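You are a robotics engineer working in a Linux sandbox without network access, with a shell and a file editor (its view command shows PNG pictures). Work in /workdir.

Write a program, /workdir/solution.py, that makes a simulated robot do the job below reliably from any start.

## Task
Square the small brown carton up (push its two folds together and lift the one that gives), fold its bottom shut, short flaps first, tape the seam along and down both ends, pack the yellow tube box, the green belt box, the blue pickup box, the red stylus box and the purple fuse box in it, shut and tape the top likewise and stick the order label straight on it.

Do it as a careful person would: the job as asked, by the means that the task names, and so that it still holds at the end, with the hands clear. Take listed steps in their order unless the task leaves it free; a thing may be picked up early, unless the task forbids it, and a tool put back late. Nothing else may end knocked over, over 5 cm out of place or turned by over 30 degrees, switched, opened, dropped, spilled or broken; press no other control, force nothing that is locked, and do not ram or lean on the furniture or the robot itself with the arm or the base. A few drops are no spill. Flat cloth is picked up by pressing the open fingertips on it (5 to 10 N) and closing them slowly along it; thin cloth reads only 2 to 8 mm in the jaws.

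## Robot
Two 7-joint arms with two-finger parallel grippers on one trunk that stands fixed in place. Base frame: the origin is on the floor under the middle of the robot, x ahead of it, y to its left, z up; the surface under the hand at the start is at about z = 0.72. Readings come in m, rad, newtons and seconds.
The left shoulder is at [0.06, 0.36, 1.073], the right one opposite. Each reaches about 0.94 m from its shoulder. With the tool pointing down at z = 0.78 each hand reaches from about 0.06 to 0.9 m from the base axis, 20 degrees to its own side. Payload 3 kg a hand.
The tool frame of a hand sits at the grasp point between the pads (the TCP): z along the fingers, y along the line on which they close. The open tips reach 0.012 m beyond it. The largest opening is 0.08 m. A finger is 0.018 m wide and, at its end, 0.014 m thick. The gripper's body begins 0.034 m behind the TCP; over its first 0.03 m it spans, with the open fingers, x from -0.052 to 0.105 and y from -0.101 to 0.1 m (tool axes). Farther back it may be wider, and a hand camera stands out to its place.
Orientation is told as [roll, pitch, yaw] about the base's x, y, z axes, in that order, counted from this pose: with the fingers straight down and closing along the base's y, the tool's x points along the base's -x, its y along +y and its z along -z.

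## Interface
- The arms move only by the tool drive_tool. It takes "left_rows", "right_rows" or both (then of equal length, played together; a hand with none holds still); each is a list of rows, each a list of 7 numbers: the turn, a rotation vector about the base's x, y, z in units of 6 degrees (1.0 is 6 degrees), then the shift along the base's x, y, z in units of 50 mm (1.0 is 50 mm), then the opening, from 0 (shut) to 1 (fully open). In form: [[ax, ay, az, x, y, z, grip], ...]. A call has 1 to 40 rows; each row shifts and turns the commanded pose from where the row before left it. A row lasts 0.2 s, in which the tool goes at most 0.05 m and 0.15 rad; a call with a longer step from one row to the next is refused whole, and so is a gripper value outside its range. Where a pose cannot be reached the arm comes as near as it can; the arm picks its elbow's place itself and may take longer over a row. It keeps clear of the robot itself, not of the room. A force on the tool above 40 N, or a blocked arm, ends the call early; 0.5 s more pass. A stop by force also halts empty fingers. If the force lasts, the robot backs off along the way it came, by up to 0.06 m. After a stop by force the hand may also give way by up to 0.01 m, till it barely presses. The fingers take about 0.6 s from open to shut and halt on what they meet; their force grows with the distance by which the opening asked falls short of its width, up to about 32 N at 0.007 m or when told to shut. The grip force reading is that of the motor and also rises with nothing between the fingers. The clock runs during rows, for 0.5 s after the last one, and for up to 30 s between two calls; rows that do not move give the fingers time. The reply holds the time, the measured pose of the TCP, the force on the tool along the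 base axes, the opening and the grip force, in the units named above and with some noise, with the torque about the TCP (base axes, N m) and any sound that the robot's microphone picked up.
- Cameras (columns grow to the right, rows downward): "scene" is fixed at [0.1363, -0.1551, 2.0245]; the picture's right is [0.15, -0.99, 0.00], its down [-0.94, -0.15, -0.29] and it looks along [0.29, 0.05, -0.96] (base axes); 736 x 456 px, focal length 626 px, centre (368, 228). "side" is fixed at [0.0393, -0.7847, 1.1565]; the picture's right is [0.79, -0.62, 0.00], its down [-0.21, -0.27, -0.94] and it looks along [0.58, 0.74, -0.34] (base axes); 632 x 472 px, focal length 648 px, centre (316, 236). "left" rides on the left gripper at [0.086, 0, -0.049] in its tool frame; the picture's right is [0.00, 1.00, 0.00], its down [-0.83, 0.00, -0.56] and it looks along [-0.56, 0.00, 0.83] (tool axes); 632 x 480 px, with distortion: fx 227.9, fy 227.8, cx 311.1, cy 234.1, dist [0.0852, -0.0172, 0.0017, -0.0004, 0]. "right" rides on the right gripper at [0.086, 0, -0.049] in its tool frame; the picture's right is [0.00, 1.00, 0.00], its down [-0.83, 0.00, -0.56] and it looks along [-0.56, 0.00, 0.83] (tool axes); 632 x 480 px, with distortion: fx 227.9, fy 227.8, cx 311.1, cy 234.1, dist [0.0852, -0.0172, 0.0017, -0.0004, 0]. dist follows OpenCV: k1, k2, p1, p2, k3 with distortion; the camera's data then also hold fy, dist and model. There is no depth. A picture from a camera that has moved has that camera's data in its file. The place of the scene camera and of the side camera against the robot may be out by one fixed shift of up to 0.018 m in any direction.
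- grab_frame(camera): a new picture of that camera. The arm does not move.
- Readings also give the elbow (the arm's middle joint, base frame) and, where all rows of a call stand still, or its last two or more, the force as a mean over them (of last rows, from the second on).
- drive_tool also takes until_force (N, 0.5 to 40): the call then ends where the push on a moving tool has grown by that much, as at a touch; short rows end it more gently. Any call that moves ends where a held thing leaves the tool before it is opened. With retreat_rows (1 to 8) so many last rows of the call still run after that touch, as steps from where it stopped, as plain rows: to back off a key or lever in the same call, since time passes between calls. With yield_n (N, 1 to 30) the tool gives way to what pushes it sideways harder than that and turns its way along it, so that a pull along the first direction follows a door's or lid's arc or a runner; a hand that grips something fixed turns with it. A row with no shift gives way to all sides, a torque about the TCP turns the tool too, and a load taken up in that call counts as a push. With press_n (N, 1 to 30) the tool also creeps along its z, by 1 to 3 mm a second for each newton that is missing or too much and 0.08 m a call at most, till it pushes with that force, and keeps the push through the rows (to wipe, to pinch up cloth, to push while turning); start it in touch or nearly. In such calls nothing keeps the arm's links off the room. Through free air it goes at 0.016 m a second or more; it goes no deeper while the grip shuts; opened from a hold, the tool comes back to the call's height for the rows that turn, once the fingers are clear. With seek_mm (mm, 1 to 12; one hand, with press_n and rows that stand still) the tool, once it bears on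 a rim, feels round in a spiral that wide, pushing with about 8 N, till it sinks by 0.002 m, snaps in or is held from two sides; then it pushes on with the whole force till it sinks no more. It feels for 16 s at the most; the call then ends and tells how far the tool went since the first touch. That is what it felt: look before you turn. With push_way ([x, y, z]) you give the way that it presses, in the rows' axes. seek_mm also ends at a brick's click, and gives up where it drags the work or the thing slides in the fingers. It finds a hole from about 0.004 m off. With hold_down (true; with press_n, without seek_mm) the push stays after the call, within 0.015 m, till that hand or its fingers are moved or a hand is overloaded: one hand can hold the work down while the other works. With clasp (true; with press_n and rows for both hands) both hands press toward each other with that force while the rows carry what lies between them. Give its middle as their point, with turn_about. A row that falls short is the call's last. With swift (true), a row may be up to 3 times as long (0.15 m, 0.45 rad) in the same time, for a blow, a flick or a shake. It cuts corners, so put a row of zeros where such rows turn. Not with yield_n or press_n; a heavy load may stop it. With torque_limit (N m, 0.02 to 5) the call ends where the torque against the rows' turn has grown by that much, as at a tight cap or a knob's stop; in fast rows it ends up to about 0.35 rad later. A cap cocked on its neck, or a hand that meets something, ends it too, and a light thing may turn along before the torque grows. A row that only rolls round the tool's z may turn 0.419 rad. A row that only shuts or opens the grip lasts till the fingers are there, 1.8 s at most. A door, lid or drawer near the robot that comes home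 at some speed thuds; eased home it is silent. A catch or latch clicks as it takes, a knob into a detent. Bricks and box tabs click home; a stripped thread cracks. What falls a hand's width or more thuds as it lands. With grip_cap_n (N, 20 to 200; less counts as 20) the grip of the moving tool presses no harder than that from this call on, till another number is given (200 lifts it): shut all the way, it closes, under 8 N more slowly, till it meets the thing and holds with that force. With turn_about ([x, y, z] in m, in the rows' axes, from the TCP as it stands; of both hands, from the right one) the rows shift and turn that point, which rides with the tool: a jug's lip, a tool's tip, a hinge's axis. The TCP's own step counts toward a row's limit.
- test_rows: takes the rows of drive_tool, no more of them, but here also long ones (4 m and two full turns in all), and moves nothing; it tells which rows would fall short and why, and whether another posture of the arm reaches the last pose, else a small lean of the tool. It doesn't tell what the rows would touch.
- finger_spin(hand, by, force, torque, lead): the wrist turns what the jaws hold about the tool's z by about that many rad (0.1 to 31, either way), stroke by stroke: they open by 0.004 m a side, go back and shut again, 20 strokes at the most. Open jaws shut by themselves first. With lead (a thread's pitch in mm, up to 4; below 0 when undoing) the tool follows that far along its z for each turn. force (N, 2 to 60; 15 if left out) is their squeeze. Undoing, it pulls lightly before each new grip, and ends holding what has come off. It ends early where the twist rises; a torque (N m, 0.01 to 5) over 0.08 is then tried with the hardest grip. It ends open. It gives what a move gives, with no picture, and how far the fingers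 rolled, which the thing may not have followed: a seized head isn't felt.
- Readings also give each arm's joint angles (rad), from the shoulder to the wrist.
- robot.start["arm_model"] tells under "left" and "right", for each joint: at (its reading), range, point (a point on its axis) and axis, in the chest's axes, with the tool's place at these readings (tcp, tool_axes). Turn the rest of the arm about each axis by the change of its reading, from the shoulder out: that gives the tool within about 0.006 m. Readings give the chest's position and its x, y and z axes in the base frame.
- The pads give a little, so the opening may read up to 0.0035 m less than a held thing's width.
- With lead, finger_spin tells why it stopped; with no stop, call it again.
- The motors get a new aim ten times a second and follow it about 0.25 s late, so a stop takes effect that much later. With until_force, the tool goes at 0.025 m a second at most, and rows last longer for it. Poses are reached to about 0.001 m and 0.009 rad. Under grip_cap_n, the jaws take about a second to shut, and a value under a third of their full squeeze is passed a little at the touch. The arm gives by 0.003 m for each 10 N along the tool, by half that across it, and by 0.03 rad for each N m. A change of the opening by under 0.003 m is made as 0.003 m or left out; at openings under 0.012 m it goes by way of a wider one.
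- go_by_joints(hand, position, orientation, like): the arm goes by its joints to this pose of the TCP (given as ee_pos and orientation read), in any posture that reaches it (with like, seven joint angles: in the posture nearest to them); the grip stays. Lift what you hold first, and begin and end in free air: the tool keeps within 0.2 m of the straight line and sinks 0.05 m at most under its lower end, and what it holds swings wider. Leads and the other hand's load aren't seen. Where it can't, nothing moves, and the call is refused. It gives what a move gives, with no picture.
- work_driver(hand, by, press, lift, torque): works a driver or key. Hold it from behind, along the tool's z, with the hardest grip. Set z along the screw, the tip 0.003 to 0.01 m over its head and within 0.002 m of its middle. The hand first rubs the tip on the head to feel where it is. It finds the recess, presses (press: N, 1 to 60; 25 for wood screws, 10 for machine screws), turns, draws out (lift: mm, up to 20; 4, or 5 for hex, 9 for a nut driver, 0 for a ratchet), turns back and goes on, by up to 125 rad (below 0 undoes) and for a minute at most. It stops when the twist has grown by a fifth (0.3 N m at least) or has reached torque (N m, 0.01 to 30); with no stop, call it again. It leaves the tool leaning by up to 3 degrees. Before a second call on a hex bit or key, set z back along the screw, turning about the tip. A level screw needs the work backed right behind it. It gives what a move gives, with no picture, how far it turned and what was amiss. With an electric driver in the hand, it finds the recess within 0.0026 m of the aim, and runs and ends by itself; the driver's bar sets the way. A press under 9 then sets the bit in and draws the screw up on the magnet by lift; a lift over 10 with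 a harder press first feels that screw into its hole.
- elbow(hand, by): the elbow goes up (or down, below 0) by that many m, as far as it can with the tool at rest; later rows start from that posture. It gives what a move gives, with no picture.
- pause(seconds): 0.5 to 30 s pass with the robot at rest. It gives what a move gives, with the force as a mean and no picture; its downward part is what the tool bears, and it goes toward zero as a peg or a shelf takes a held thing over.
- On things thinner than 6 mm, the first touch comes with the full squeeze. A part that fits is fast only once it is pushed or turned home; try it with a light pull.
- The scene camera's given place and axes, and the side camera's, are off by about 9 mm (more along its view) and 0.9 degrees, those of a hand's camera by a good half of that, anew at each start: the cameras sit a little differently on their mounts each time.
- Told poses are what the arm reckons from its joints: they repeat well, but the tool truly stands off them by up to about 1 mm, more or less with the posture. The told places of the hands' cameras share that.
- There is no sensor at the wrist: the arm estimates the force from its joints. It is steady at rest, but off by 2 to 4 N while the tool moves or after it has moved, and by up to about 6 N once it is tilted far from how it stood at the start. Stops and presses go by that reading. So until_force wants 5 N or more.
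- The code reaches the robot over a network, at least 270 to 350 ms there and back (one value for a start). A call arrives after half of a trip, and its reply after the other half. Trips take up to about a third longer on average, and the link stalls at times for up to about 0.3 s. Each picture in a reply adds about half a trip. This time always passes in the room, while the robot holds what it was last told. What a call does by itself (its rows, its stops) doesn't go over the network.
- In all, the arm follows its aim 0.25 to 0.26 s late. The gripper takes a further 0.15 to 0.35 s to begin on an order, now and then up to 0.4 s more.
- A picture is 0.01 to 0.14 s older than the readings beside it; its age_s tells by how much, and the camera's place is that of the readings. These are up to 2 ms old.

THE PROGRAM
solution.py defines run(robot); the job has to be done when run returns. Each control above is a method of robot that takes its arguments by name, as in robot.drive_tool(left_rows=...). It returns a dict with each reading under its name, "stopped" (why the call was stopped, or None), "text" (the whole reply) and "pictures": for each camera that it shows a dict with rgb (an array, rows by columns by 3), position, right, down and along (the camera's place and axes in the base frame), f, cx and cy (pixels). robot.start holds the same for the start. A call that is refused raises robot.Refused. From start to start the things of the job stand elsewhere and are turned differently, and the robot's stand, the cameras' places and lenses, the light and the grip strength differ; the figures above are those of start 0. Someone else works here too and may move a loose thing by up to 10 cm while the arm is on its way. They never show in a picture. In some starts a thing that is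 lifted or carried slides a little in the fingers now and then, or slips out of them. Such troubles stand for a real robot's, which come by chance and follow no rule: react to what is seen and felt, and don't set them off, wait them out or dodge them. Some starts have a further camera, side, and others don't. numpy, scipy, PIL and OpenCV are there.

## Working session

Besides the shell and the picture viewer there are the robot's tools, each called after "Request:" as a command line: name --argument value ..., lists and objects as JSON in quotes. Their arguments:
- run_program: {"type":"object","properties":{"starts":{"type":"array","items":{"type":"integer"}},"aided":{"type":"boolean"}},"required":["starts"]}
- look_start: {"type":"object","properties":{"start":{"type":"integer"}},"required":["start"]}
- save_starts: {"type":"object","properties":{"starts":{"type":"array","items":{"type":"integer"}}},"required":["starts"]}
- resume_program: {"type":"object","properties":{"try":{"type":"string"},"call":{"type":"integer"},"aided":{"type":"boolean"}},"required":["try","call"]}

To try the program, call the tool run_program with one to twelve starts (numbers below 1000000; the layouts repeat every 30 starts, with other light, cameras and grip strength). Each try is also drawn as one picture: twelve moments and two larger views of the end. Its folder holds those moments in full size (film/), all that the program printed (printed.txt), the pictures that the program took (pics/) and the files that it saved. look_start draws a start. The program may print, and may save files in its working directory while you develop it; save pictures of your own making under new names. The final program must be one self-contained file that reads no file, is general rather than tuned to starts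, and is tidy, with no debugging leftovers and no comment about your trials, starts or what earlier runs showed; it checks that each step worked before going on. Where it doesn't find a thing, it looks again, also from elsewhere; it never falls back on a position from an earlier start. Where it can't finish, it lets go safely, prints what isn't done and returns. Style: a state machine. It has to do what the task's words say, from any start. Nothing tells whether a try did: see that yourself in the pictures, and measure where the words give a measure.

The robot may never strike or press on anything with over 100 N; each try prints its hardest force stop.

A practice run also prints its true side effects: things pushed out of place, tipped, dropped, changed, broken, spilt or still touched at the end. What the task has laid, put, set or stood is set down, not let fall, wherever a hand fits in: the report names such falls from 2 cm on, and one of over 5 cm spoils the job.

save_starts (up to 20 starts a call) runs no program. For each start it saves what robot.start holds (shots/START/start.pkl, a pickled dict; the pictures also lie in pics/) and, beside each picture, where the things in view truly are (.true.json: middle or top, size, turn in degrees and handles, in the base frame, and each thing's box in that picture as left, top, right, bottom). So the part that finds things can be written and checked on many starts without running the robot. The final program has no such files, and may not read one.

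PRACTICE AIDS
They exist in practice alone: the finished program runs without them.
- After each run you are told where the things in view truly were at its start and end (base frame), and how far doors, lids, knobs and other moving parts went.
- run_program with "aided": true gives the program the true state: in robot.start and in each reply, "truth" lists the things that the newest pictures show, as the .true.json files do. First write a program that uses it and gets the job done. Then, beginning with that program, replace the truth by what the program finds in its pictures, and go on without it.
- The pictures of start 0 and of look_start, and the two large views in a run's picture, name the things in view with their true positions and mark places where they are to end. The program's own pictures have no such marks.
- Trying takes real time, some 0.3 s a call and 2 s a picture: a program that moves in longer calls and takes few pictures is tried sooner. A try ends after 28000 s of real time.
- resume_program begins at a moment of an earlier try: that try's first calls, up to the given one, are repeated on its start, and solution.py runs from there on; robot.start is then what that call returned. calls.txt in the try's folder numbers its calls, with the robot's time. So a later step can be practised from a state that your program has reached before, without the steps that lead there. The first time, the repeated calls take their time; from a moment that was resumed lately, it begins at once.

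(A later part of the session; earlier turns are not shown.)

```bash
cd /workdir; ls -d runs/* | tail -3; wc -l src/*; cat build.sh; cat dev/ed.py; cat src/00_head.py src/10_arms.py
```

```text
runs/076_start80
runs/076_start85
runs/076_start88
  140 src/00_head.py
  202 src/10_arms.py
  125 src/20_things.py
  131 src/25_fit.py
  420 src/30_eyes.py
  127 src/40_grasps.py
  197 src/50_paths.py
  666 src/60_job.py
 2008 total
#!/bin/bash
# build.sh [dev hook files...] -> solution.py ; prog.py is always the plain program
cd /workdir; cat src/[0-6]*.py > dev/prog.py; cat dev/prog.py "$@" > solution.py; python3 -m py_compile solution.py
def sub(f,a,b,n=1):
    f='/workdir/'+f; s=open(f).read(); assert s.count(a)>=1,(f,a); assert n!=1 or s.count(a)==1,(f,a,s.count(a)); open(f,'w').write(s.replace(a,b))
def between(f,a,b,new):
    f='/workdir/'+f; s=open(f).read(); i=s.index(a); j=s.index(b,i) if b else len(s); open(f,'w').write(s[:i]+new+s[j:])
E,J,P,A,T,G='src/30_eyes.py','src/60_job.py','src/50_paths.py','src/10_arms.py','src/20_things.py','src/40_grasps.py'
"""Erect, pack, tape and label a small carton with two arms.

The job is a state machine. After each action both hand cameras look at the carton, a model of it
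is fitted to the pictures, and what is seen decides the next state. Lengths are in metres, angles
in degrees, and places in the robot's base frame unless told otherwise.
"""
import functools
import itertools
import math
from collections import Counter
from contextlib import suppress
from dataclasses import dataclass, replace
from operator import itemgetter

import cv2
import numpy as np
from scipy.spatial.transform import Rotation

HANDS = ("left", "right")
X, Y, Z = np.eye(3)
TABLE_TOP, BOARD_TOP = 0.72, 0.73
FIRST = itemgetter(0)


# ------------------------------------------------------------------------------------ geometry

def vec(*values):
    return np.array(values, float)


def unit(v):
    return v / np.linalg.norm(v)


def sincos(angle):
    return math.sin(math.radians(angle)), math.cos(math.radians(angle))


def azimuth(angle):
    """The level unit vector at this angle from the base's x axis."""
    s, c = sincos(angle)
    return vec(c, s, 0)


def bearing(v):
    """The angle of a vector about the vertical."""
    return math.degrees(math.atan2(v[1], v[0]))


def wrap(angle, period=360):
    return (angle + period / 2) % period - period / 2


def turn(rotvec):
    """The matrix of a rotation vector in radians."""
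    return cv2.Rodrigues(np.asarray(rotvec, float))[0]


def rot(axis, angle):
    return turn(unit(axis) * math.radians(angle))


def rotvec(R):
    return Rotation.from_matrix(R).as_rotvec()


def frame(z, x):
    """Right-handed axes with this z, and with x as near as can be to the one given."""
    z = unit(z)
    x = unit(x - z * (x @ z))
    return np.column_stack([x, np.cross(z, x), z])


def ramp(value, low, high):
    return np.clip((value - low) / (high - low), 0, 1)


CORNERS = np.array(list(itertools.product((-1, 1), repeat=3)), float)


@functools.lru_cache(maxsize=None)
def cuboid_edges(size):
    """Spots along the edges of a cuboid, each with its tangent and the normals of its two faces."""
    spots = []
    for k, s, t in itertools.product(range(3), (-1, 1), (-1, 1)):
        along, first, second = np.roll(np.eye(3), -k, axis=0) * vec(1, s, t)[:, None]
        count = min(40, int(size[k] / 0.005))
        spots += [((first + second + along * share) * size / 2, along, first, second)
                  for share in np.linspace(-1, 1, count + 2)[1:-1]]
    return np.array(spots)


@dataclass
class Block:
    """A cuboid, or just a frame: middle, axes (as columns) and edge lengths."""
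    p: np.ndarray
    R: np.ndarray
    size: np.ndarray = None

    def point(self, x, y, z):
        return self.p + self.R @ vec(x, y, z)

    def part(self, middle, size):
        return Block(self.point(*middle), self.R, vec(*size))

    def corners(self):
        return self.p + (CORNERS * self.size / 2) @ self.R.T

    def edges(self):
        spots = cuboid_edges(tuple(self.size)) @ self.R.T
        spots[:, 0] += self.p
        return spots

    def distance(self, points):
        """Distance of each point from the surface, negative inside."""
        d = np.abs((points - self.p) @ self.R) - self.size / 2
        return np.linalg.norm(np.maximum(d, 0), axis=-1) + np.minimum(d.max(axis=-1), 0)

    def entry(self, eye, points):
        """Where rays from an eye enter the block: 1 at their points, infinite if they miss it."""
        start, way = (eye - self.p) @ self.R, (points - eye) @ self.R + 1e-12
        near, far = (-self.size / 2 - start) / way, (self.size / 2 - start) / way
        enter, leave = np.minimum(near, far).max(axis=-1), np.maximum(near, far).min(axis=-1)
        return np.where((0 < enter) & (enter < leave), enter, np.inf)


class Disc(Block):
    """A flat round face in its frame's x-y plane, as wide as its block."""

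    def edges(self):
        spokes = [azimuth(angle) for angle in range(0, 360, 6)]
        spots = np.array([(out * self.size[0] / 2, np.cross(Z, out), Z + out / 99, out / 99 - Z)
                          for out in spokes]) @ self.R.T
        spots[:, 0] += self.p
        return spots

    def entry(self, eye, points):
        return np.full(len(points), np.inf)


# ---------------------------------------------------------------------------------------- arms

OPEN, SHUT = 0.08, 0.0
FAST, SLOW, GENTLE = 0.24, 0.1, 0.02    # tool speeds in m/s
FINGER_TIP = 0.012                      # beyond the grasp point
FINGER_EDGE = 0.009                     # half a finger's width
ROW_TIME, ROW_TURN, ROWS_PER_CALL = 0.2, 0.145, 40
PLAIN_POSTURE = [0.0, 0.0, 0.0, 2.2, 0.0, 0.9, 0.0]
ELBOW_AHEAD = [1.2, 0.6, 0.2, 2.1, -1.6, 1.3, 0.8]      # for the left hand pointing forward


class Trouble(Exception):
    """A step did not go as it should."""


class OutOfReach(Trouble):
    """An arm could not follow its path."""


@dataclass
class Pose:
    """An aim for one hand, the speed to it, and the time to stay there."""
    p: np.ndarray
    R: np.ndarray
    opening: float = None
    speed: float = FAST
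    wait: float = 0.0

    def __add__(self, shift):
        return replace(self, p=self.p + shift)

    def __sub__(self, shift):
        return replace(self, p=self.p - shift)

    def but(self, **changes):
        return replace(self, **changes)

    def back(self, distance):
        """The pose drawn back along the fingers."""
        return self - self.R[:, 2] * distance

    def at_height(self, z):
        return self + Z * (z - self.p[2])


def tip(point, R, opening=None, x=0.0, y=0.0, **how):
    """The pose that puts the spot (x, y) of the fingertips' plane on a point."""
    return Pose(point - R @ vec(x, y, FINGER_TIP), R, opening, **how)


def downward(camera_side, lean=0):
    """Axes of a hand that points down and leans toward the side on which its camera is."""
    s, c = sincos(lean)
    return frame(-Z * c - camera_side * s, camera_side)


def heading(hand, R):
    """The turn of a hand about the vertical, counted the way its wrist can go."""
    middle = -60 if hand == "left" else 60
    return middle + wrap(bearing(-R[:, 0]) - middle)


class Arms:
    """Drives the hands through lists of poses and keeps the latest readings."""

    def __init__(self, robot):
        self.robot = robot
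        self.reading = dict(robot.start)
        self.aim = {}
        self.heard = ""         # the sounds during the last move
        for hand in HANDS:
            self.aim[hand] = self.pose(hand).but(opening=self.width(hand))

    def pose(self, hand):
        R = Rotation.from_euler("xyz", self.reading[hand + "_orientation"]).as_matrix()
        return Pose(vec(*self.reading[hand + "_ee_pos"]), R @ downward(-X))

    def width(self, hand):
        return self.reading[hand + "_gripper_width"]

    def holds(self, hand):
        """Whether a hand that was told to shut has something between its fingers."""
        return self.aim[hand].opening == SHUT and self.width(hand) > 0.0015

    def settle(self, *hands):
        """Count the next rows from the measured pose; only for hands that touch nothing."""
        for hand in hands:
            self.aim[hand] = self.pose(hand).but(opening=self.aim[hand].opening)

    def move(self, left=None, right=None, **options):
        """Play the paths side by side; None in a path keeps that hand where it is.

        Returns True if a touch asked for by until_force ended the move.
        """
        paths = {hand: path for hand, path in zip(HANDS, (left, right)) if path}
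        rows, goal = self._rows(paths)
        self.heard = ""
        for first in range(0, len(rows[next(iter(paths))]), ROWS_PER_CALL):
            last = first + ROWS_PER_CALL
            part = {hand + "_rows": rows[hand][first:last] for hand in paths}
            reply = self._call(self.robot.drive_tool, **part, **options)
            missed = "out of reach" in reply["text"] and any(
                np.linalg.norm(self.aim[hand].p + np.sum(rows[hand][:last], axis=0)[3:6] * 0.05
                               - self.pose(hand).p) > 0.008 for hand in paths)
            if reply["stopped"] or missed:
                for hand in paths:
                    squeezing = self.reading[hand + "_grasp_force"] > 5
                    self.aim[hand].opening = SHUT if squeezing else self.width(hand)
                self.settle(*paths)
                if "until_force" in options and "as was asked" in str(reply["stopped"]):
                    return True
                raise Trouble(reply["stopped"]) if reply["stopped"] else OutOfReach(
                    "a pose was out of reach")
        self.aim.update(goal)
        return False

    def travel(self, left=None, right=None):
        """Take empty hands through free air, and leave their arms in a plain posture."""
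        poses = {hand: pose for hand, pose in zip(HANDS, (left, right)) if pose}
        with suppress(OutOfReach):
            self.move(**{hand: [pose] for hand, pose in poses.items()})
        for hand, pose in poses.items():
            joints = self.reading[hand + "_joint angles"]
            wound = abs(joints[2]) > 0.35 or abs(joints[4]) > 1.5 or joints[5] < 0.1
            if wound or np.linalg.norm(self.pose(hand).p - pose.p) > 0.01:
                try:
                    self.unwind(hand, pose)
                except OutOfReach:      # too cramped here: do it in the open space at the side
                    aside = vec(0.5, 0.4 if hand == "left" else -0.4, 1.1)
                    with suppress(OutOfReach):
                        self.move(**{hand: [Pose(aside, self.aim[hand].R)]})
                    self.unwind(hand, Pose(aside, downward(-X)))
                    self.move(**{hand: [pose]})
        self.settle(*poses)

    def reaches(self, hand, path):
        """Whether the hand can follow a path from where it is."""
        rows = self._rows({hand: path})[0][hand][:ROWS_PER_CALL]
        try:
            return "every row is in reach" in self.robot.test_rows(**{hand + "_rows": rows})["text"]
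        except self.robot.Refused:
            return False

    def unwind(self, hand, pose, like=PLAIN_POSTURE):
        """Go through free air to a pose, with the joints as near as can be to given angles."""
        angles = Rotation.from_matrix(pose.R @ downward(-X).T).as_euler("xyz")
        reply = self._call(self.robot.go_by_joints, hand=hand, position=pose.p.tolist(),
                           orientation=angles.tolist(), like=like)
        self.settle(hand)
        if reply["stopped"]:
            raise Trouble(reply["stopped"])

    def _call(self, control, **arguments):
        try:
            reply = control(**arguments)
        except self.robot.Refused as refusal:
            raise OutOfReach(f"a move was refused: {refusal}") from refusal
        self.reading.update(reply)
        self.heard += "".join(line for line in reply["text"].splitlines() if line.startswith("heard"))
        return reply

    def _rows(self, paths):
        """The rows for some paths, and the aims at which they end."""
        now = {hand: self.aim[hand] for hand in paths}
        rows = {hand: [] for hand in paths}
        for goals in itertools.zip_longest(*paths.values()):
            legs = {hand: Leg(hand, now[hand], goal or now[hand].but(wait=0))
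                    for hand, goal in zip(paths, goals)}
            count = max(leg.count for leg in legs.values())
            still = round(max(leg.goal.wait for leg in legs.values()) / ROW_TIME)
            for hand, leg in legs.items():
                rows[hand] += leg.rows(count, still)
                now[hand] = leg.goal.but(speed=FAST, wait=0)
        return rows, now


class Leg:
    """The straight way of one hand from a pose to the next."""

    def __init__(self, hand, start, goal):
        self.start = start
        self.goal = goal if goal.opening is not None else goal.but(opening=start.opening)
        self.shift = goal.p - start.p
        self.swing = np.zeros(3)
        if max(start.R[2, 2], goal.R[2, 2]) < -0.7:
            swing = heading(hand, goal.R) - heading(hand, start.R)
            if abs(swing) > 120:        # the shortest turn may be one that the wrist cannot make
                self.swing = Z * math.radians(swing)
        self.rest = rotvec(turn(-self.swing) @ goal.R @ start.R.T)
        angle = np.linalg.norm(self.swing + self.rest)
        self.count = max(1, math.ceil(np.linalg.norm(self.shift) / (goal.speed * ROW_TIME) - 1e-6),
                         math.ceil(angle / ROW_TURN))

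    def rows(self, count, still):
        grip = float(np.clip(self.goal.opening / OPEN, 0, 1))
        turned = [turn(self.swing * f) @ turn(self.rest * f) for f in np.linspace(0, 1, count + 1)]
        shift = (self.shift / count / 0.05).tolist()
        rows = [(np.degrees(rotvec(b @ a.T)) / 6).round(9).tolist() + shift + [grip]
                for a, b in zip(turned, turned[1:])]
        return rows + [[0.0] * 6 + [grip]] * still
```

```bash
cd /workdir; cat src/60_job.py | head -380
```

```text
# ----------------------------------------------------------------------------------------- job

SQUARE_UP, FOLD_BOTTOM, TAPE_BOTTOM, PACK, FOLD_TOP, TAPE_TOP, STOW_GUN, STICK_LABEL = STEPS = (
    "square the carton up", "fold its bottom shut", "tape its bottom", "pack the boxes",
    "fold its top shut", "tape its top", "put the tape gun back", "stick the label on")
TRIES = {"assess": 60, "pack": 18, "clear": 6, "square": 6, "fold_short": 7, "fold_long": 7, "tape": 7,
         "inspect_tape": 9, "stow_gun": 5}
OTHER_TRIES = 4


class Job:
    """The state machine: each state is a method that returns the name of the next one."""

    def __init__(self, robot):
        self.arms = Arms(robot)
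        self.eyes = Eyes(self.arms)
        self.board = self.carton = None
        self.boxes = {}         # where the boxes outside the carton were last seen
        self.packed = []
        self.done = set()
        self.strips = Counter()     # of tape, by the carton's posture
        self.inspected = set()      # the postures in which taping is over
        self.gun_home = None        # the grasp on the gun where it first lay
        self.gun_slide = None       # how far it has slid in the right hand, while that holds it
        self.box_origin = None      # where the left hand took the box that it holds
        self.visits = Counter()

    def run(self, state):
        while state != "finished":
            self.visits[state] += 1
            if self.visits[state] > TRIES.get(state, OTHER_TRIES):
                print(f"Giving up: '{state}' did not succeed.")
                break
            try:
                state = getattr(self, state)()
            except Trouble as trouble:
                print(f"In '{state}': {trouble}")
                self.withdraw()
                state = "assess" if self.carton else "survey"
        missing = [step for step in STEPS if step not in self.done]
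        if missing:
            self.withdraw()
            print("Not done: " + "; ".join(missing) + ".")
        else:
            print("The carton is packed, taped and labelled.")

    # Looking

    def survey(self):
        """Find the board, calibrate the hand cameras on it, and find the carton and the boxes."""
        arms, eyes = self.arms, self.eyes
        elsewhere = vec(0.04, 0, 0.03) * (self.visits["survey"] - 1)
        arms.travel(*(Pose(vec(0.44, y, 1.06) + elsewhere, downward(-X), OPEN) for y in (0.14, -0.32)))
        views = eyes.look(*HANDS)
        board = eyes.find_board(views)
        if board is None:
            raise Trouble("the board is not in sight")
        middle = Carton("lying", *board.point(-0.02, 0.04, 0)[:2], 0, 88)
        arms.travel(lookout(middle, 1), lookout(middle, -1))
        views += eyes.look(*HANDS)
        arms.travel(Pose(board.point(-0.06, 0.25, 0.24), downward(-X), OPEN),
                    Pose(board.point(-0.09, -0.19, 0.25), downward(-X), OPEN))
        views += eyes.look(*HANDS)
        views, self.board, self.carton = eyes.calibrate(views, board)
        for name in ITEMS:
            self.boxes[name] = eyes.find_box(views, name, self.board)
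        return self.next_step()

    def assess(self):
        """Look at the carton from both sides and choose what to do with it."""
        for distance, up in ((0.15, 0.0), (0.22, 0.06), (0.14, 0.14)):
            self.arms.travel(*(lookout(self.carton, side, distance) + Z * up for side in (1, -1)))
            carton = self.eyes.find_carton(self.eyes.look(*HANDS), self.carton, self.board)
            if carton:
                self.carton = carton
                return self.next_step()
        raise Trouble("the carton is not in sight")

    def see_carton(self, *cameras, flaps_known=False):
        """Measure the carton again from where the hands are."""
        views = self.eyes.look(*cameras)
        carton = self.eyes.find_carton(views, self.carton, self.board, flaps_known)
        if carton is None or carton.posture != self.carton.posture:
            raise Trouble("the carton does not stand as it should")
        self.carton = carton
        return views

    def next_step(self):
        carton = self.carton
        short, long = carton.flaps[:2], carton.flaps[2:]
        if carton.posture == "lying":
            if any(box is None or self.in_the_way(box) for box in self.boxes.values()):
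                return "clear"
            if abs(carton.skew) > 14:
                return "square"
            self.done.add(SQUARE_UP)
            return "stand"
        if carton.posture == "on end":
            return "set_upright"
        upright = carton.posture == "upright"
        if min(long) > FOLDED:
            self.done.add(FOLD_TOP if upright else FOLD_BOTTOM)
            if carton.posture not in self.inspected:
                return "inspect_tape"
            if STOW_GUN not in self.done and self.visits["stow_gun"] < (5 if upright else 2):
                return "stow_gun"
            return "label" if upright else "tip_over"
        if upright and len(self.packed) < len(ITEMS):
            return "spread" if max(long) > -60 else "pack"
        return "fold_short" if min(short) < 50 else "fold_long"

    def withdraw(self):
        """Set down what the hands hold, let go and take both hands up."""
        for attempt in (self.return_gun, self.return_box, self.lower_loads, self.raise_hands):
            try:
                attempt()
            except Trouble as trouble:
                print(f"While withdrawing: {trouble}")
        self.gun_slide = self.box_origin = None
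        self.arms.settle(*HANDS)

    def lower_loads(self):
        for hand in filter(self.arms.holds, HANDS):
            low = self.arms.aim[hand].at_height(BOARD_TOP + 0.02)
            self.arms.move(**{hand: [low.but(speed=GENTLE)]}, until_force=6)

    def raise_hands(self):
        paths = []
        for hand in HANDS:
            pose = self.arms.aim[hand].but(opening=min(OPEN, self.arms.width(hand) + 0.01))
            clear = pose + Z * 0.05 if pose.R[2, 2] < -0.85 else pose.back(0.05)
            rising = [clear.but(speed=SLOW), clear.at_height(1.06)] if pose.p[2] < 1.0 else []
            paths.append([pose.but(wait=0.2)] + rising)
        self.arms.move(*paths, grip_cap_n=200)

    # Erecting

    def workplace(self, posture):
        """The carton at the place on the board where both arms get at it best."""
        x, y = self.board.p[:2]
        if posture == "upright":        # a low carton has to be farther from the leaflet
            ahead, best = -0.055, np.interp(x, [0.46, 0.51, 0.66], [-0.01, 0.03, -0.04])
        else:
            ahead = np.interp(x, [0.46, 0.51, 0.61], [-0.015, -0.022, -0.055])
            best = np.interp(x, [0.51, 0.66], [0.03, -0.04])
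        left = np.clip(best - y, 0.02, 0.08)
        x, y, _ = self.board.point(ahead, left, 0)
        return Carton(posture, x, y, np.interp(x, [0.405, 0.44, 0.555, 0.605], [124, 121, 99, 89]))

    def square(self):
        left, right = squaring_paths(self.carton)
        self.arms.move(left[:3], right[:3])
        self.arms.move(left[3:], right[3:])
        shift = self.carton.left * WIDTH * (0.245 - sincos(self.carton.skew)[0] / 2)
        self.carton = replace(self.carton, x=self.carton.x + shift[0], y=self.carton.y + shift[1],
                              skew=5.0)
        return "assess"

    def pinch(self, path):
        """Follow a path with the left hand and shut it on a flap."""
        self.arms.move(path + [path[-1].but(opening=SHUT, wait=0.4)])
        if not 0.0015 < self.arms.width("left") < 0.006:
            raise Trouble("the flap is not between the fingers")

    def stand(self):
        """Take the lying carton by its upper bottom flap and stand it on its head."""
        carton, goal = self.carton, self.workplace("inverted")
        goal.yaw += 4       # folding the short flaps turns it back
        start, R = carton.middle, carton.R
        s, c = sincos(carton.skew)
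        grasp = Pose(start + R @ vec(WIDTH / 2 * c + CARD / 2, -WIDTH / 2 * s, HEIGHT / 2 + 0.048),
                     frame(-R[:, 2], R[:, 1]), 0.048)
        over = Pose(grasp.p + vec(-0.07, 0, 0.1), rot(R[:, 1], 45) @ grasp.R, 0.048)
        self.arms.move([Pose(over.p + vec(0.05, 0.1, 0.06), downward(-X), 0.048)],
                       [lookout(goal, -1, 0.3)])
        self.arms.unwind("left", over + Z * 0.03, ELBOW_AHEAD)
        self.pinch([grasp.back(0.05), grasp.but(speed=0.08)])

        def held(pitch, share, z, **how):
            Q = rot(Z, (goal.yaw - carton.yaw) * share) @ rot(R[:, 1], pitch)
            place = start + (goal.middle - start) * min(1, pitch / 90)
            return carried(grasp, start, vec(place[0], place[1], z), Q, **how)

        low = goal.middle[2]
        down = held(90, 1, low, speed=GENTLE)
        self.arms.move([held(0, 0, start[2] + 0.04, speed=SLOW), held(20, 0.05, 0.88),
                        held(45, 0.15, 0.89), held(70, 0.3, 0.88), held(90, 0.45, 0.868),
                        held(90, 1, 0.865), held(90, 1, low + 0.012, speed=SLOW), down,
                        down.but(opening=0.032, wait=0.2), (down + Z * 0.07).but(speed=0.15)])
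        self.carton = replace(goal, skew=carton.skew)
        return "assess"

    def tip_over(self):
        """Tilt the taped carton away, pinch the flap that rises, and lay the carton on its end."""
        arms, carton, tilt = self.arms, self.carton, 27
        left, near = carton.left, carton.near
        foot = vec(carton.x, carton.y, BOARD_TOP)
        edge, Q = foot - near * 0.099, rot(left, tilt)

        def pressing(angle, press, **how):
            point = edge + rot(left, angle) @ (near * 0.028 - left * 0.01 + Z * (0.157 - press))
            return tip(point, downward(-near), 0.048, x=-FINGER_EDGE, **how)

        grasp = Pose(edge + Q @ near * 0.196 + left * LONG_HINGE - near * 0.028 - Z * 0.011,
                     frame(-near, Z), 0.032)
        over = Pose(grasp.p + near * 0.06 + Z * 0.15, rot(left, 45) @ grasp.R, 0.032)
        arms.move([Pose(over.p + Z * 0.07 + left * 0.05, downward(azimuth(carton.yaw - 45))), over,
                   grasp.back(0.08) + Z * 0.03, grasp.back(0.08)],
                  [None, pressing(0, -0.12) - left * 0.1, pressing(0, -0.06)])
        arms.move(right=[pressing(0, -0.012, speed=0.08, wait=0.2)])
        arms.settle("right")
        arms.move(right=[pressing(0, 0.004, speed=GENTLE, wait=0.2)])
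        arms.move(right=[pressing(angle, 0.004, speed=0.06) for angle in (3, 6, 10, 15, 20, 24, tilt)])
        self.pinch([grasp.back(0.04).but(speed=0.15), grasp.but(speed=0.06)])
        goal = self.workplace("on end")
        start = edge + Q @ (foot + Z * 0.0785 - edge)
        end = goal.middle

        def held(angle, place, **how):
            share = (angle - tilt) / (90 - tilt)
            R = rot(Z, wrap(goal.yaw - carton.yaw) * share) @ rot(left, angle - tilt)
            return carried(grasp, start, place, R, **how)

        down = held(90, end, speed=GENTLE)
        arms.move([None, None, held(tilt, start + Z * 0.02), held(60, end + Z * 0.055),
                   held(90, end + Z * 0.03), held(90, end + Z * 0.012), down,
                   down.but(opening=0.032, wait=0.2), down.back(0.06).but(speed=0.15)],
                  [pressing(tilt, 0) + Z * 0.05 - left * 0.02, lookout(carton, -1, 0.3)])
        x, y, _ = end - goal.near * 0.0335
        self.carton = replace(goal, x=x, y=y, skew=-carton.skew)
        return "set_upright"

    def set_upright(self):
        """Pinch a top flap of the carton that lies on its end and stand it on its bottom."""
        carton, goal = self.carton, self.workplace("upright")
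        left, near = carton.left, carton.near
        start, end = carton.middle + near * 0.0335, goal.middle + Z * 0.0335
        grasp = Pose(start + near * 0.063 + left * LONG_HINGE + Z * 0.019,
                     rot(left, 10) @ frame(-near, Z), 0.048)

        def held(angle, place, **how):
            R = rot(Z, wrap(goal.yaw - carton.yaw) * angle / 90) @ rot(left, angle)
            return carried(grasp, start, place, R, **how)

        self.pinch([carried(grasp.back(0.065), start, start + Z * 0.06, rot(left, 20),
                            opening=0.048), grasp.back(0.055), grasp.but(speed=0.08)])
        down = held(90, end, speed=GENTLE)
        self.arms.move([held(0, start + Z * 0.04), held(45, (start + end) / 2 + Z * 0.063),
                        held(90, end + Z * 0.055), held(90, end + Z * 0.012), down,
                        down.but(opening=0.024, wait=0.2), down.back(0.1).but(speed=0.15)])
        self.carton = replace(goal, skew=carton.skew)
        return "assess"

    # Flaps

    def fold_short(self):
        carton = self.carton
        peak, hold = (106, 3.0) if carton.posture == "upright" else (120, 1.0)
        side = 1 if carton.y > -0.1 or carton.x < 0.54 else -1
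        worker, other = HANDS[::side]
        self.arms.move(**{other: [lookout(carton, -side, 0.28)]})
        for end, angle in ((-1, carton.flaps[1]), (1, carton.flaps[0])):
            if angle < 50:
                self.arms.move(**{worker: short_flap_path(carton, side, end, peak, hold)})
        self.carton = replace(carton, flaps=(62, 62) + carton.flaps[2:])
        return "assess"

    def fold_long(self):
        """Fold the long flaps over the short ones, one hand always holding down what is shut."""
        arms, carton = self.arms, self.carton
        left, upright = carton.left, carton.posture == "upright"
        if upright:
            rising = sweeping_path(carton, -1, 58, lambda angle: np.interp(
                angle, [-70, -20, 30], [0.05, 0, -0.048]))
            shutting = [long_flap_push(carton, -1, angle, -0.048, 0.052) for angle in (72, 86)]
            shutting.append(long_flap_push(carton, -1, 90, -0.048, 0.052, -0.004, GENTLE))
            pinning = sweeping_path(carton, 1, 60, lambda angle: -0.03)
            pinning += [long_flap_push(carton, 1, 30, -0.03, gap=0.02, speed=FAST),
                        Pose(carton.point(0.14, 0.04, 0.13), downward(azimuth(carton.yaw + 45), 5)),
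                        seam_pin(carton, -25, 0.06) + left * 0.02, seam_pin(carton, -25, 0.04),
                        seam_pin(carton, -25, 0.004, speed=SLOW)]
            pinning += [seam_pin(carton, angle, speed=SLOW) for angle in (0, 20, 40, 60, 75, 87)]
            pinning.append(seam_pin(carton, 90, -0.007, speed=GENTLE))
        else:
            rising = dragging_path(carton, -1, 60)
            shutting = [long_flap_drag(carton, -1, angle) for angle in (75, 88)]
            pinning = dragging_path(carton, 1, 90) + [long_flap_drag(carton, 1, 90, 0.0065, GENTLE)]
        hold = tip(carton.point(0.029, 0, 0.001 - SHORT_DROP), downward(left, 12), OPEN,
                   x=FINGER_EDGE, speed=0.08)
        arms.move([(hold + Z * 0.1).but(speed=FAST), (hold + Z * 0.04).but(speed=0.15), hold], rising)
        arms.move([(hold + Z * 0.04 + left * 0.005).but(speed=FAST),
                   (hold + Z * 0.1 + left * 0.05).but(speed=FAST)], [None, None] + shutting)
        arms.move(pinning)
        lifted = (shutting[-1] + Z * 0.03 - left * 0.01).but(speed=SLOW)
        arms.move(right=[lifted, (lifted + Z * 0.09 - left * 0.12).but(speed=FAST),
                         lookout(carton, -1, 0.2)])
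        arms.settle("right")
        self.carton = replace(carton, flaps=(90, 90, 90, 90))
        self.see_carton("right")
        if min(self.carton.flaps[2:]) < FOLDED:
            raise Trouble("the long flaps are not shut")
        self.done.add(FOLD_TOP if upright else FOLD_BOTTOM)
        return "tape"

    def spread(self):
        carton = self.carton
        self.arms.move(spreading_path(carton, 1), spreading_path(carton, -1))
        self.carton = replace(carton, flaps=carton.flaps[:2] + (-85, -85))
        return "assess"

    # Tape

    def search_gun(self):
        """Look for the gun, from one place after another; returns the grasp on it."""
        for x, y, z in ((-0.03, -0.3, 0.22), (-0.1, -0.22, 0.27), (0.02, -0.22, 0.27),
                        (-0.1, -0.4, 0.27)):
            self.arms.travel(right=Pose(self.board.point(x, y, z), downward(-X), OPEN))
            gun = self.eyes.find_gun(self.eyes.look("right"), self.board)
            if gun:
                grasp = Pose(gun.p, gun.R @ downward(-X))
                self.gun_home = self.gun_home or grasp
                return grasp
        raise Trouble("the tape gun is not in sight")

    def take_gun(self, grasp):
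        """Grip the handle with a finger against the roll, which braces the gun in the hand."""
        arms, grasp = self.arms, grasp.but(opening=0.044)
        behind, grasp = grasp - grasp.R[:, 0] * 0.008, grasp + grasp.R[:, 0] * 0.001
        self.done.discard(STOW_GUN)
        arms.move(right=[behind + Z * 0.1, behind + Z * 0.02, behind.but(speed=0.04),
                         grasp.but(speed=GENTLE), grasp.but(opening=SHUT, wait=0.4)])
        if abs(arms.width("right") - 0.022) > 0.004:
            raise Trouble("the gun's handle is not between the fingers")
        self.gun_slide = np.zeros(3)
        lifting = gun_lifting(grasp)
        arms.move(right=lifting + [lifting[-1].at_height(1.0) + X * 0.02, self.gun_beside()])

    def gun_beside(self):
        pose = gun_pose(self.carton, 0, 0, 0.05, 90, FAST) - self.carton.left * 0.22
        return pose.at_height(max(1.0, pose.p[2]))

    def return_gun(self):
        """Lay the gun back in its place, if the right hand has it."""
        arms = self.arms
        if self.gun_slide is None or not arms.holds("right"):
            return
        home = self.gun_home - self.gun_home.R[:, 0] * self.gun_slide[0]
        now, beside = arms.aim["right"], self.gun_beside()
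        steep, *lowering = [pose + Z * 0.001 for pose in gun_lifting(home)[::-1]]
        down = (home + Z * 0.001).but(speed=GENTLE, wait=0.2)
        path = [steep.at_height(1.0).but(speed=FAST) + X * 0.02]
        if (now.p - beside.p) @ self.carton.left > 0.05:
            path = [now.at_height(beside.p[2] + 0.03).but(speed=SLOW), beside] + path
        try:
            arms.move(right=path)
        except OutOfReach:
            arms.unwind("right", path[-1])
        arms.move(right=[steep + Z * 0.012, steep.but(speed=GENTLE), *lowering, down,
                         down.but(opening=0.044), home + Z * 0.2])
        self.gun_slide = None
        arms.travel(right=Pose(home.p + vec(-0.04, 0.04, 0.28), downward(-X)))

    def stow_gun(self):
        """Make sure that the gun lies in its place."""
        grasp, home = self.search_gun(), self.gun_home
        if np.linalg.norm(grasp.p - home.p) < 0.02 and np.linalg.norm(rotvec(grasp.R @ home.R.T)) < 0.2:
            self.done.add(STOW_GUN)
        else:
            self.take_gun(grasp)
            self.return_gun()
        return self.next_step()

    def tape(self):
        """Run the gun up the far end, along the seam and down the near end, and cut the tape.

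        On the ends the roller's push pries the jaws apart. It only stays hard enough to lay tape
        if the hand presses ever deeper during the stroke.
        """
        arms, carton = self.arms, self.carton
```

```bash
cd /workdir; cat src/60_job.py | tail -n +381
```

```text
        def at(*place, **how):
            return gun_pose(carton, self.gun_slide, *place, **how)

        if arms.aim["left"].p[2] > carton.rim + 0.04:
            arms.move([seam_pin(carton, 90, 0.1), seam_pin(carton, 90, 0.015),
                       seam_pin(carton, 90, -0.007, speed=GENTLE)])
        for leeway in (0.003, 0.003, 0.01, 0.01):
            self.take_gun(self.search_gun())
            arms.move(right=[at(-0.135, 0.04, 97, speed=FAST, wait=0.2)])
            slide = self.eyes.find_gun_slide()
            if slide is not None and slide[0] < leeway and abs(slide[2]) < 2 * leeway:
                self.gun_slide = slide
                arms.move(right=[at(-0.127, -0.03, 97, speed=0.12), at(-0.12, -0.064, 97, speed=SLOW),
                                 at(0.008 - END_WALL, -0.064, 97, speed=0.03),
                                 at(0.026 - END_WALL, -0.006, 97, speed=0.06), at(-0.105, 0.018, 97)])
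                if "rip" in arms.heard:
                    break
            self.return_gun()
        else:
            raise Trouble("the tape does not catch")
        arms.move(right=[at(-0.088, 0.018, 88), at(-0.085, 0.009, 87, speed=GENTLE),
                         at(-0.05, 0.009, 86)])
        pin = arms.aim["left"].but(opening=OPEN)
        arms.move([pin + Z * 0.05, pin + Z * 0.07 + carton.left * 0.14,
                   side_pin(carton, 0.05) + carton.left * 0.04, None,
                   side_pin(carton, 0.01, speed=SLOW), side_pin(carton, -0.006, speed=GENTLE)],
                  [None, None, None, at(0.04, 0.0085, 85, speed=SLOW)])
        arms.move(right=[at(0.097, 0.008, 82), at(0.112, 0.009, 72), at(0.124, 0.006, 52, speed=SLOW),
                         at(0.122, -0.003, 30, speed=SLOW, wait=0.2)])
        arms.move(right=[at(END_WALL - 0.006, -0.004, 30, speed=0.03),
                         at(END_WALL - 0.024, -0.052, 30, speed=0.07, wait=0.2),
                         at(0.112, -0.048, 40), at(0.122, -0.05, 55)])
        self.strips[carton.posture] += 1
        arms.move(right=[at(0.16, -0.035, 55, speed=0.15), at(0.16, 0.1, 80, speed=0.15)])
        arms.move([side_pin(carton, 0.06) + carton.left * 0.03], [None, self.gun_beside()])
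        arms.travel(lookout(carton, 1, 0.2))
        self.return_gun()
        return "inspect_tape"

    def inspect_tape(self):
        """Look at the seam and at both ends."""
        carton = self.carton
        poses = []
        for side in (1, -1):
            way = unit(carton.left * 0.6 - carton.near) * side
            poses.append(Pose(carton.point(0, 0, 0.14) + way * 0.15, downward(way), OPEN))
        self.arms.travel(*poses)
        views = self.see_carton(*HANDS)
        self.arms.travel(lookout(carton, 1), lookout(carton, -1))
        if min(self.carton.flaps[2:]) > FOLDED:
            if self.eyes.taped(views, self.carton):
                self.done.add(TAPE_TOP if carton.posture == "upright" else TAPE_BOTTOM)
            elif self.strips[carton.posture] < 3:
                print("The tape is not complete; laying another strip.")
                return "tape"
            self.inspected.add(carton.posture)
        return self.next_step()

    # Boxes

    def obstacles(self, but, carton=None):
        others = [box for name, box in self.boxes.items() if box and name != but]
        return furniture(self.board) + (carton or self.carton).panels() + others

    def in_the_way(self, box):
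        """Whether a box lies where the carton or the hands around it have to go."""
        edge = max(0.235, self.workplace("upright").y - self.board.p[1] + 0.15)
        return ((box.corners() - self.board.p) @ self.board.R[:, 1]).min() < edge

    def search_box(self, name):
        """Look over the board, from one place after another, till a box is found."""
        for x, y in ((-0.06, 0.28), (0.05, 0.4), (-0.16, 0.4), (0.0, 0.1), (-0.12, -0.05)):
            self.arms.travel(Pose(self.board.point(x, y, 0.3), downward(-X), OPEN))
            box = self.eyes.find_box(self.eyes.look("left"), name, self.board)
            if box:
                self.boxes[name] = box
                return box
        raise Trouble(f"the {name} is not in sight")

    def hover(self, name, grips):
        """Go above a box with the best of some grips that the arm can take, and look at it again.

        Returns that grip, or None if there is none.
        """
        for _ in range(3):
            box = self.boxes[name] or self.search_box(name)
            for grip in ranked(grips(box), box, self.obstacles(name))[:12]:
                pose = grip.pose(box)
                above = pose.back(0.09)
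                path = [above.at_height(max(above.p[2], 0.95)), above]
                if self.arms.reaches("left", path + [pose]):
                    break
            else:
                return None
            self.arms.move(path)
            self.arms.settle("left")
            seen = self.eyes.find_box(self.eyes.look("left"), name, self.board, box)
            self.boxes[name] = seen
            if (seen and np.abs(seen.corners() - box.corners()).max() < 0.012
                    and clearance(grip.pose(seen), self.obstacles(name)) > 0):
                return grip
            self.arms.move(path[:1])
        raise Trouble(f"the {name} is not where it was seen")

    def pick(self, name, grip):
        """Take the box under the left hand and lift it."""
        arms, box = self.arms, self.boxes[name]
        pose = grip.pose(box)
        arms.move([pose.back(0.03)])
        self.boxes[name] = None
        if arms.move([pose.but(speed=GENTLE)], until_force=8):
            raise Trouble(f"the fingers met something at the {name}")
        arms.move([pose.but(opening=SHUT, wait=0.4)], grip_cap_n=20)
        if abs(arms.width("left") - grip.width(box)) > 0.006:
            raise Trouble(f"the {name} is not between the fingers")
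        self.box_origin = Pose(pose.p, pose.R)
        arms.move([(self.box_origin + Z * 0.03).but(speed=SLOW), self.box_origin.at_height(0.93)])

    def put(self, pose):
        """Set the box in the left hand down, and rise from it."""
        arms = self.arms
        arms.move([(pose + Z * 0.02).but(speed=0.15)])
        arms.move([pose.but(speed=GENTLE)], until_force=7)
        self.box_origin = None
        free = arms.aim["left"].but(opening=arms.width("left") + 0.01)
        arms.move([free.but(wait=0.2), free.back(0.03).but(speed=SLOW),
                   free.back(0.03).at_height(0.96)], grip_cap_n=200)

    def return_box(self):
        """Set the box in the left hand down where it was taken, if there is one."""
        if self.box_origin and self.arms.holds("left"):
            self.arms.move([self.arms.aim["left"].at_height(0.94), self.box_origin.at_height(0.94)])
            self.put(self.box_origin)

    def parking(self, name, box, grip):
        """Free places beside the work for a held box, as it would lie there, the best first."""
        later = replace(self.workplace("upright"), flaps=(0, 0, -80, -80))
        obstacles = self.obstacles(name) + later.panels()
        level, item = replace(grip, roll=0.0, yaw=0.0), ITEMS[name]
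        places = []
        for x, y, yaw in itertools.product((-0.1, -0.04, 0.02, 0.08), (0.31, 0.46), (0, -90, 180)):
            floor = self.board.point(x, y, 0 if y < BOARD_SIZE[1] / 2 else TABLE_TOP - BOARD_TOP)
            spot = resting(floor, rot(Z, yaw - 90 * grip.quarter_turns + 180) @ turn(grip.lean),
                           box.size)
            gap = min(block.distance(spot.p) for block in obstacles[2:]) - max(box.size) / 2
            if gap < 0.025 or self.in_the_way(spot):
                continue
            cost = effort(level.pose(spot), obstacles)
            later_grips = packing_grips(spot, item) if item.lies_flat(box) else [level]
            if cost is not None and ranked(later_grips, spot, obstacles):
                places.append((cost + np.linalg.norm(spot.p - box.p), spot))
        return [(spot, level.pose(spot)) for _, spot in sorted(places, key=FIRST)]

    def shift_box(self, name, grip=None):
        """Move a box to a place where it is out of the way and easy to take."""
        grip = grip or self.hover(name, moving_grips)
        if grip is None:
            raise Trouble(f"there is no way to take the {name}")
        taking = grip.pose(self.boxes[name])
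        for spot, pose in self.parking(name, self.boxes[name], grip):
            if self.arms.reaches("left", [taking, taking.at_height(0.93), pose.at_height(0.93), pose]):
                break
        else:
            raise Trouble(f"there is no free place for the {name}")
        self.pick(name, grip)
        pose = (pose + Z * 0.001).but(opening=None)
        self.arms.move([pose.at_height(0.93)])
        self.put(pose)
        self.boxes[name] = None if any(grip.lean) else spot

    def clear(self):
        """Move the boxes out of the space that the work needs."""
        self.arms.move(right=[lookout(self.carton, -1, 0.3).but(R=downward(-X))])
        for name in ITEMS:
            if self.in_the_way(self.boxes[name] or self.search_box(name)):
                self.shift_box(name)
        return "assess"

    def pack(self):
        """Put the next box in its place in the carton."""
        arms = self.arms
        name = next(name for name in ITEMS if name not in self.packed)
        item = ITEMS[name]
        if np.linalg.norm(arms.aim["right"].p - lookout(self.carton, -1, 0.25).p) > 0.03:
            arms.move(right=[lookout(self.carton, -1, 0.25)])
        if self.boxes[name] is None and self.lies_inside(name):     # it slipped into the carton
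            return self.count_packed(name)
        grip = self.hover(name, lambda box: (
            packing_grips if item.lies_flat(box) else turning_grips)(box, item))
        if grip is None or any(grip.lean):
            self.shift_box(name, grip)
            return "pack"

        def place(carton):
            reach = packing_reach(item)
            z = BOARD_TOP + 2 * CARD + item.base + item.size[2] + 0.001 - grip.depth + FINGER_TIP
            pose = Pose(carton.point(item.left, reach), downward(carton.near * -np.sign(reach)))
            return pose.at_height(max(z, carton.rim - 0.031))

        self.pick(name, grip)
        arms.move([place(self.carton).at_height(0.94)])
        arms.settle("left")
        self.see_carton(*HANDS, flaps_known=True)
        self.put(place(self.carton))
        arms.settle("left")
        if not (self.eyes.shows_inside(self.eyes.look("left"), self.carton, name)
                or self.lies_inside(name)):
            raise Trouble(f"the {name} is not in the carton")
        return self.count_packed(name)

    def lies_inside(self, name):
        """Look into the carton for a box, from the near end and from the side."""
        for way in (self.carton.near, self.carton.left):
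            self.arms.travel(Pose(self.carton.point(0, 0, 0.16) - way * 0.05, downward(way), OPEN))
            if self.eyes.shows_inside(self.eyes.look("left"), self.carton, name):
                return True
        return False

    def count_packed(self, name):
        self.packed.append(name)
        if len(self.packed) < len(ITEMS):
            return "pack"
        self.done.add(PACK)
        return "assess"

    # Label

    def label(self):
        """Lay the label beside the seam with the right hand and press it on with the left."""
        arms, carton = self.arms, self.carton
        left, near = carton.left, carton.near
        for x, z, camera_side in ((-0.02, 0.24, -Y), (0.03, 0.2, -X)):
            arms.travel(right=Pose(self.board.point(x, -0.208, z), downward(camera_side), OPEN))
            label = self.eyes.find_label(self.eyes.look("right"), self.board)
            if label:
                break
        else:
            raise Trouble("the label is not in sight")
        R = label.R @ rot(Y, 50) @ frame(X, -Y)
        grasp = tip(label.point(-0.033, 0, 0.001), R, 0.032)
        shut = grasp.but(opening=SHUT, speed=0.02)
        arms.move(right=[grasp.back(0.06) + Z * 0.05, grasp.back(0.03).but(speed=SLOW),
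                         grasp.but(speed=0.05, wait=0.2)])
        arms.move(right=[shut.but(wait=0.4), shut + vec(0.002, 0, 0.004),
                         (shut + vec(0.005, 0, 0.01)).but(wait=0.4)])
        middle, (s, c) = carton.point(0.036, 0, 0.002), sincos(50)
        R = frame(-near * c - Z * s, -left)

        def laying(angle, up=0.0, **how):
            sine, cosine = sincos(angle)
            return tip(middle - near * 0.045 + 0.06 * (near * cosine + Z * sine)
                       + 0.019 * (near * c + Z * s) + Z * up, R, **how)

        way = unit(left - near)
        pin = tip(middle - near * 0.028, downward(way, 35), SHUT, x=FINGER_EDGE)
        arms.move([None, None, pin + way * 0.12 + Z * 0.12, pin + way * 0.07 + Z * 0.07],
                  [(shut + vec(0.01, 0, 0.035)).but(speed=0.06),
                   (shut + vec(-0.05, 0, 0.12)).but(speed=0.15), laying(55, 0.05), laying(55, 0.008)])
        laid = laying(2, speed=0.06, wait=0.2)
        arms.move([None] * 5 + [(pin + way * 0.005 + Z * 0.012).but(speed=SLOW),
                                (pin - Z * 0.004).but(speed=GENTLE, wait=0.2)],
                  [laying(angle, speed=0.06) for angle in (55, 40, 25, 12)] + [laid])
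        free = laid.but(opening=0.01, speed=0.02, wait=0.4)
        arms.move(right=[free] + [free + near * d + Z * 0.002 for d in (0.006, 0.012, 0.025)]
                  + [(free + near * 0.04 + Z * 0.02).but(speed=0.06, wait=0),
                     (free + near * 0.04 + Z * 0.15 - left * 0.2).but(speed=FAST, wait=0)])
        path = [pin + Z * 0.025]
        for along in (0.0, 0.03):
            press = tip(middle + near * along, downward(left), SHUT)
            path += [press + Z * 0.02, (press + Z * 0.008).but(speed=SLOW),
                     (press - Z * 0.003).but(speed=0.012, wait=0.4),
                     (press + Z * 0.02).but(speed=SLOW)]
        arms.move(path + [path[-1] + Z * 0.08])
        return "inspect_label"

    def inspect_label(self):
        self.arms.travel(lookout(self.carton, 1), lookout(self.carton, -1))
        views = self.see_carton(*HANDS)
        if not self.eyes.labelled(views, self.carton):
            raise Trouble("the label is not straight on the carton")
        self.done.add(STICK_LABEL)
        return "finished"


def run(robot):
    Job(robot).run("survey")
```

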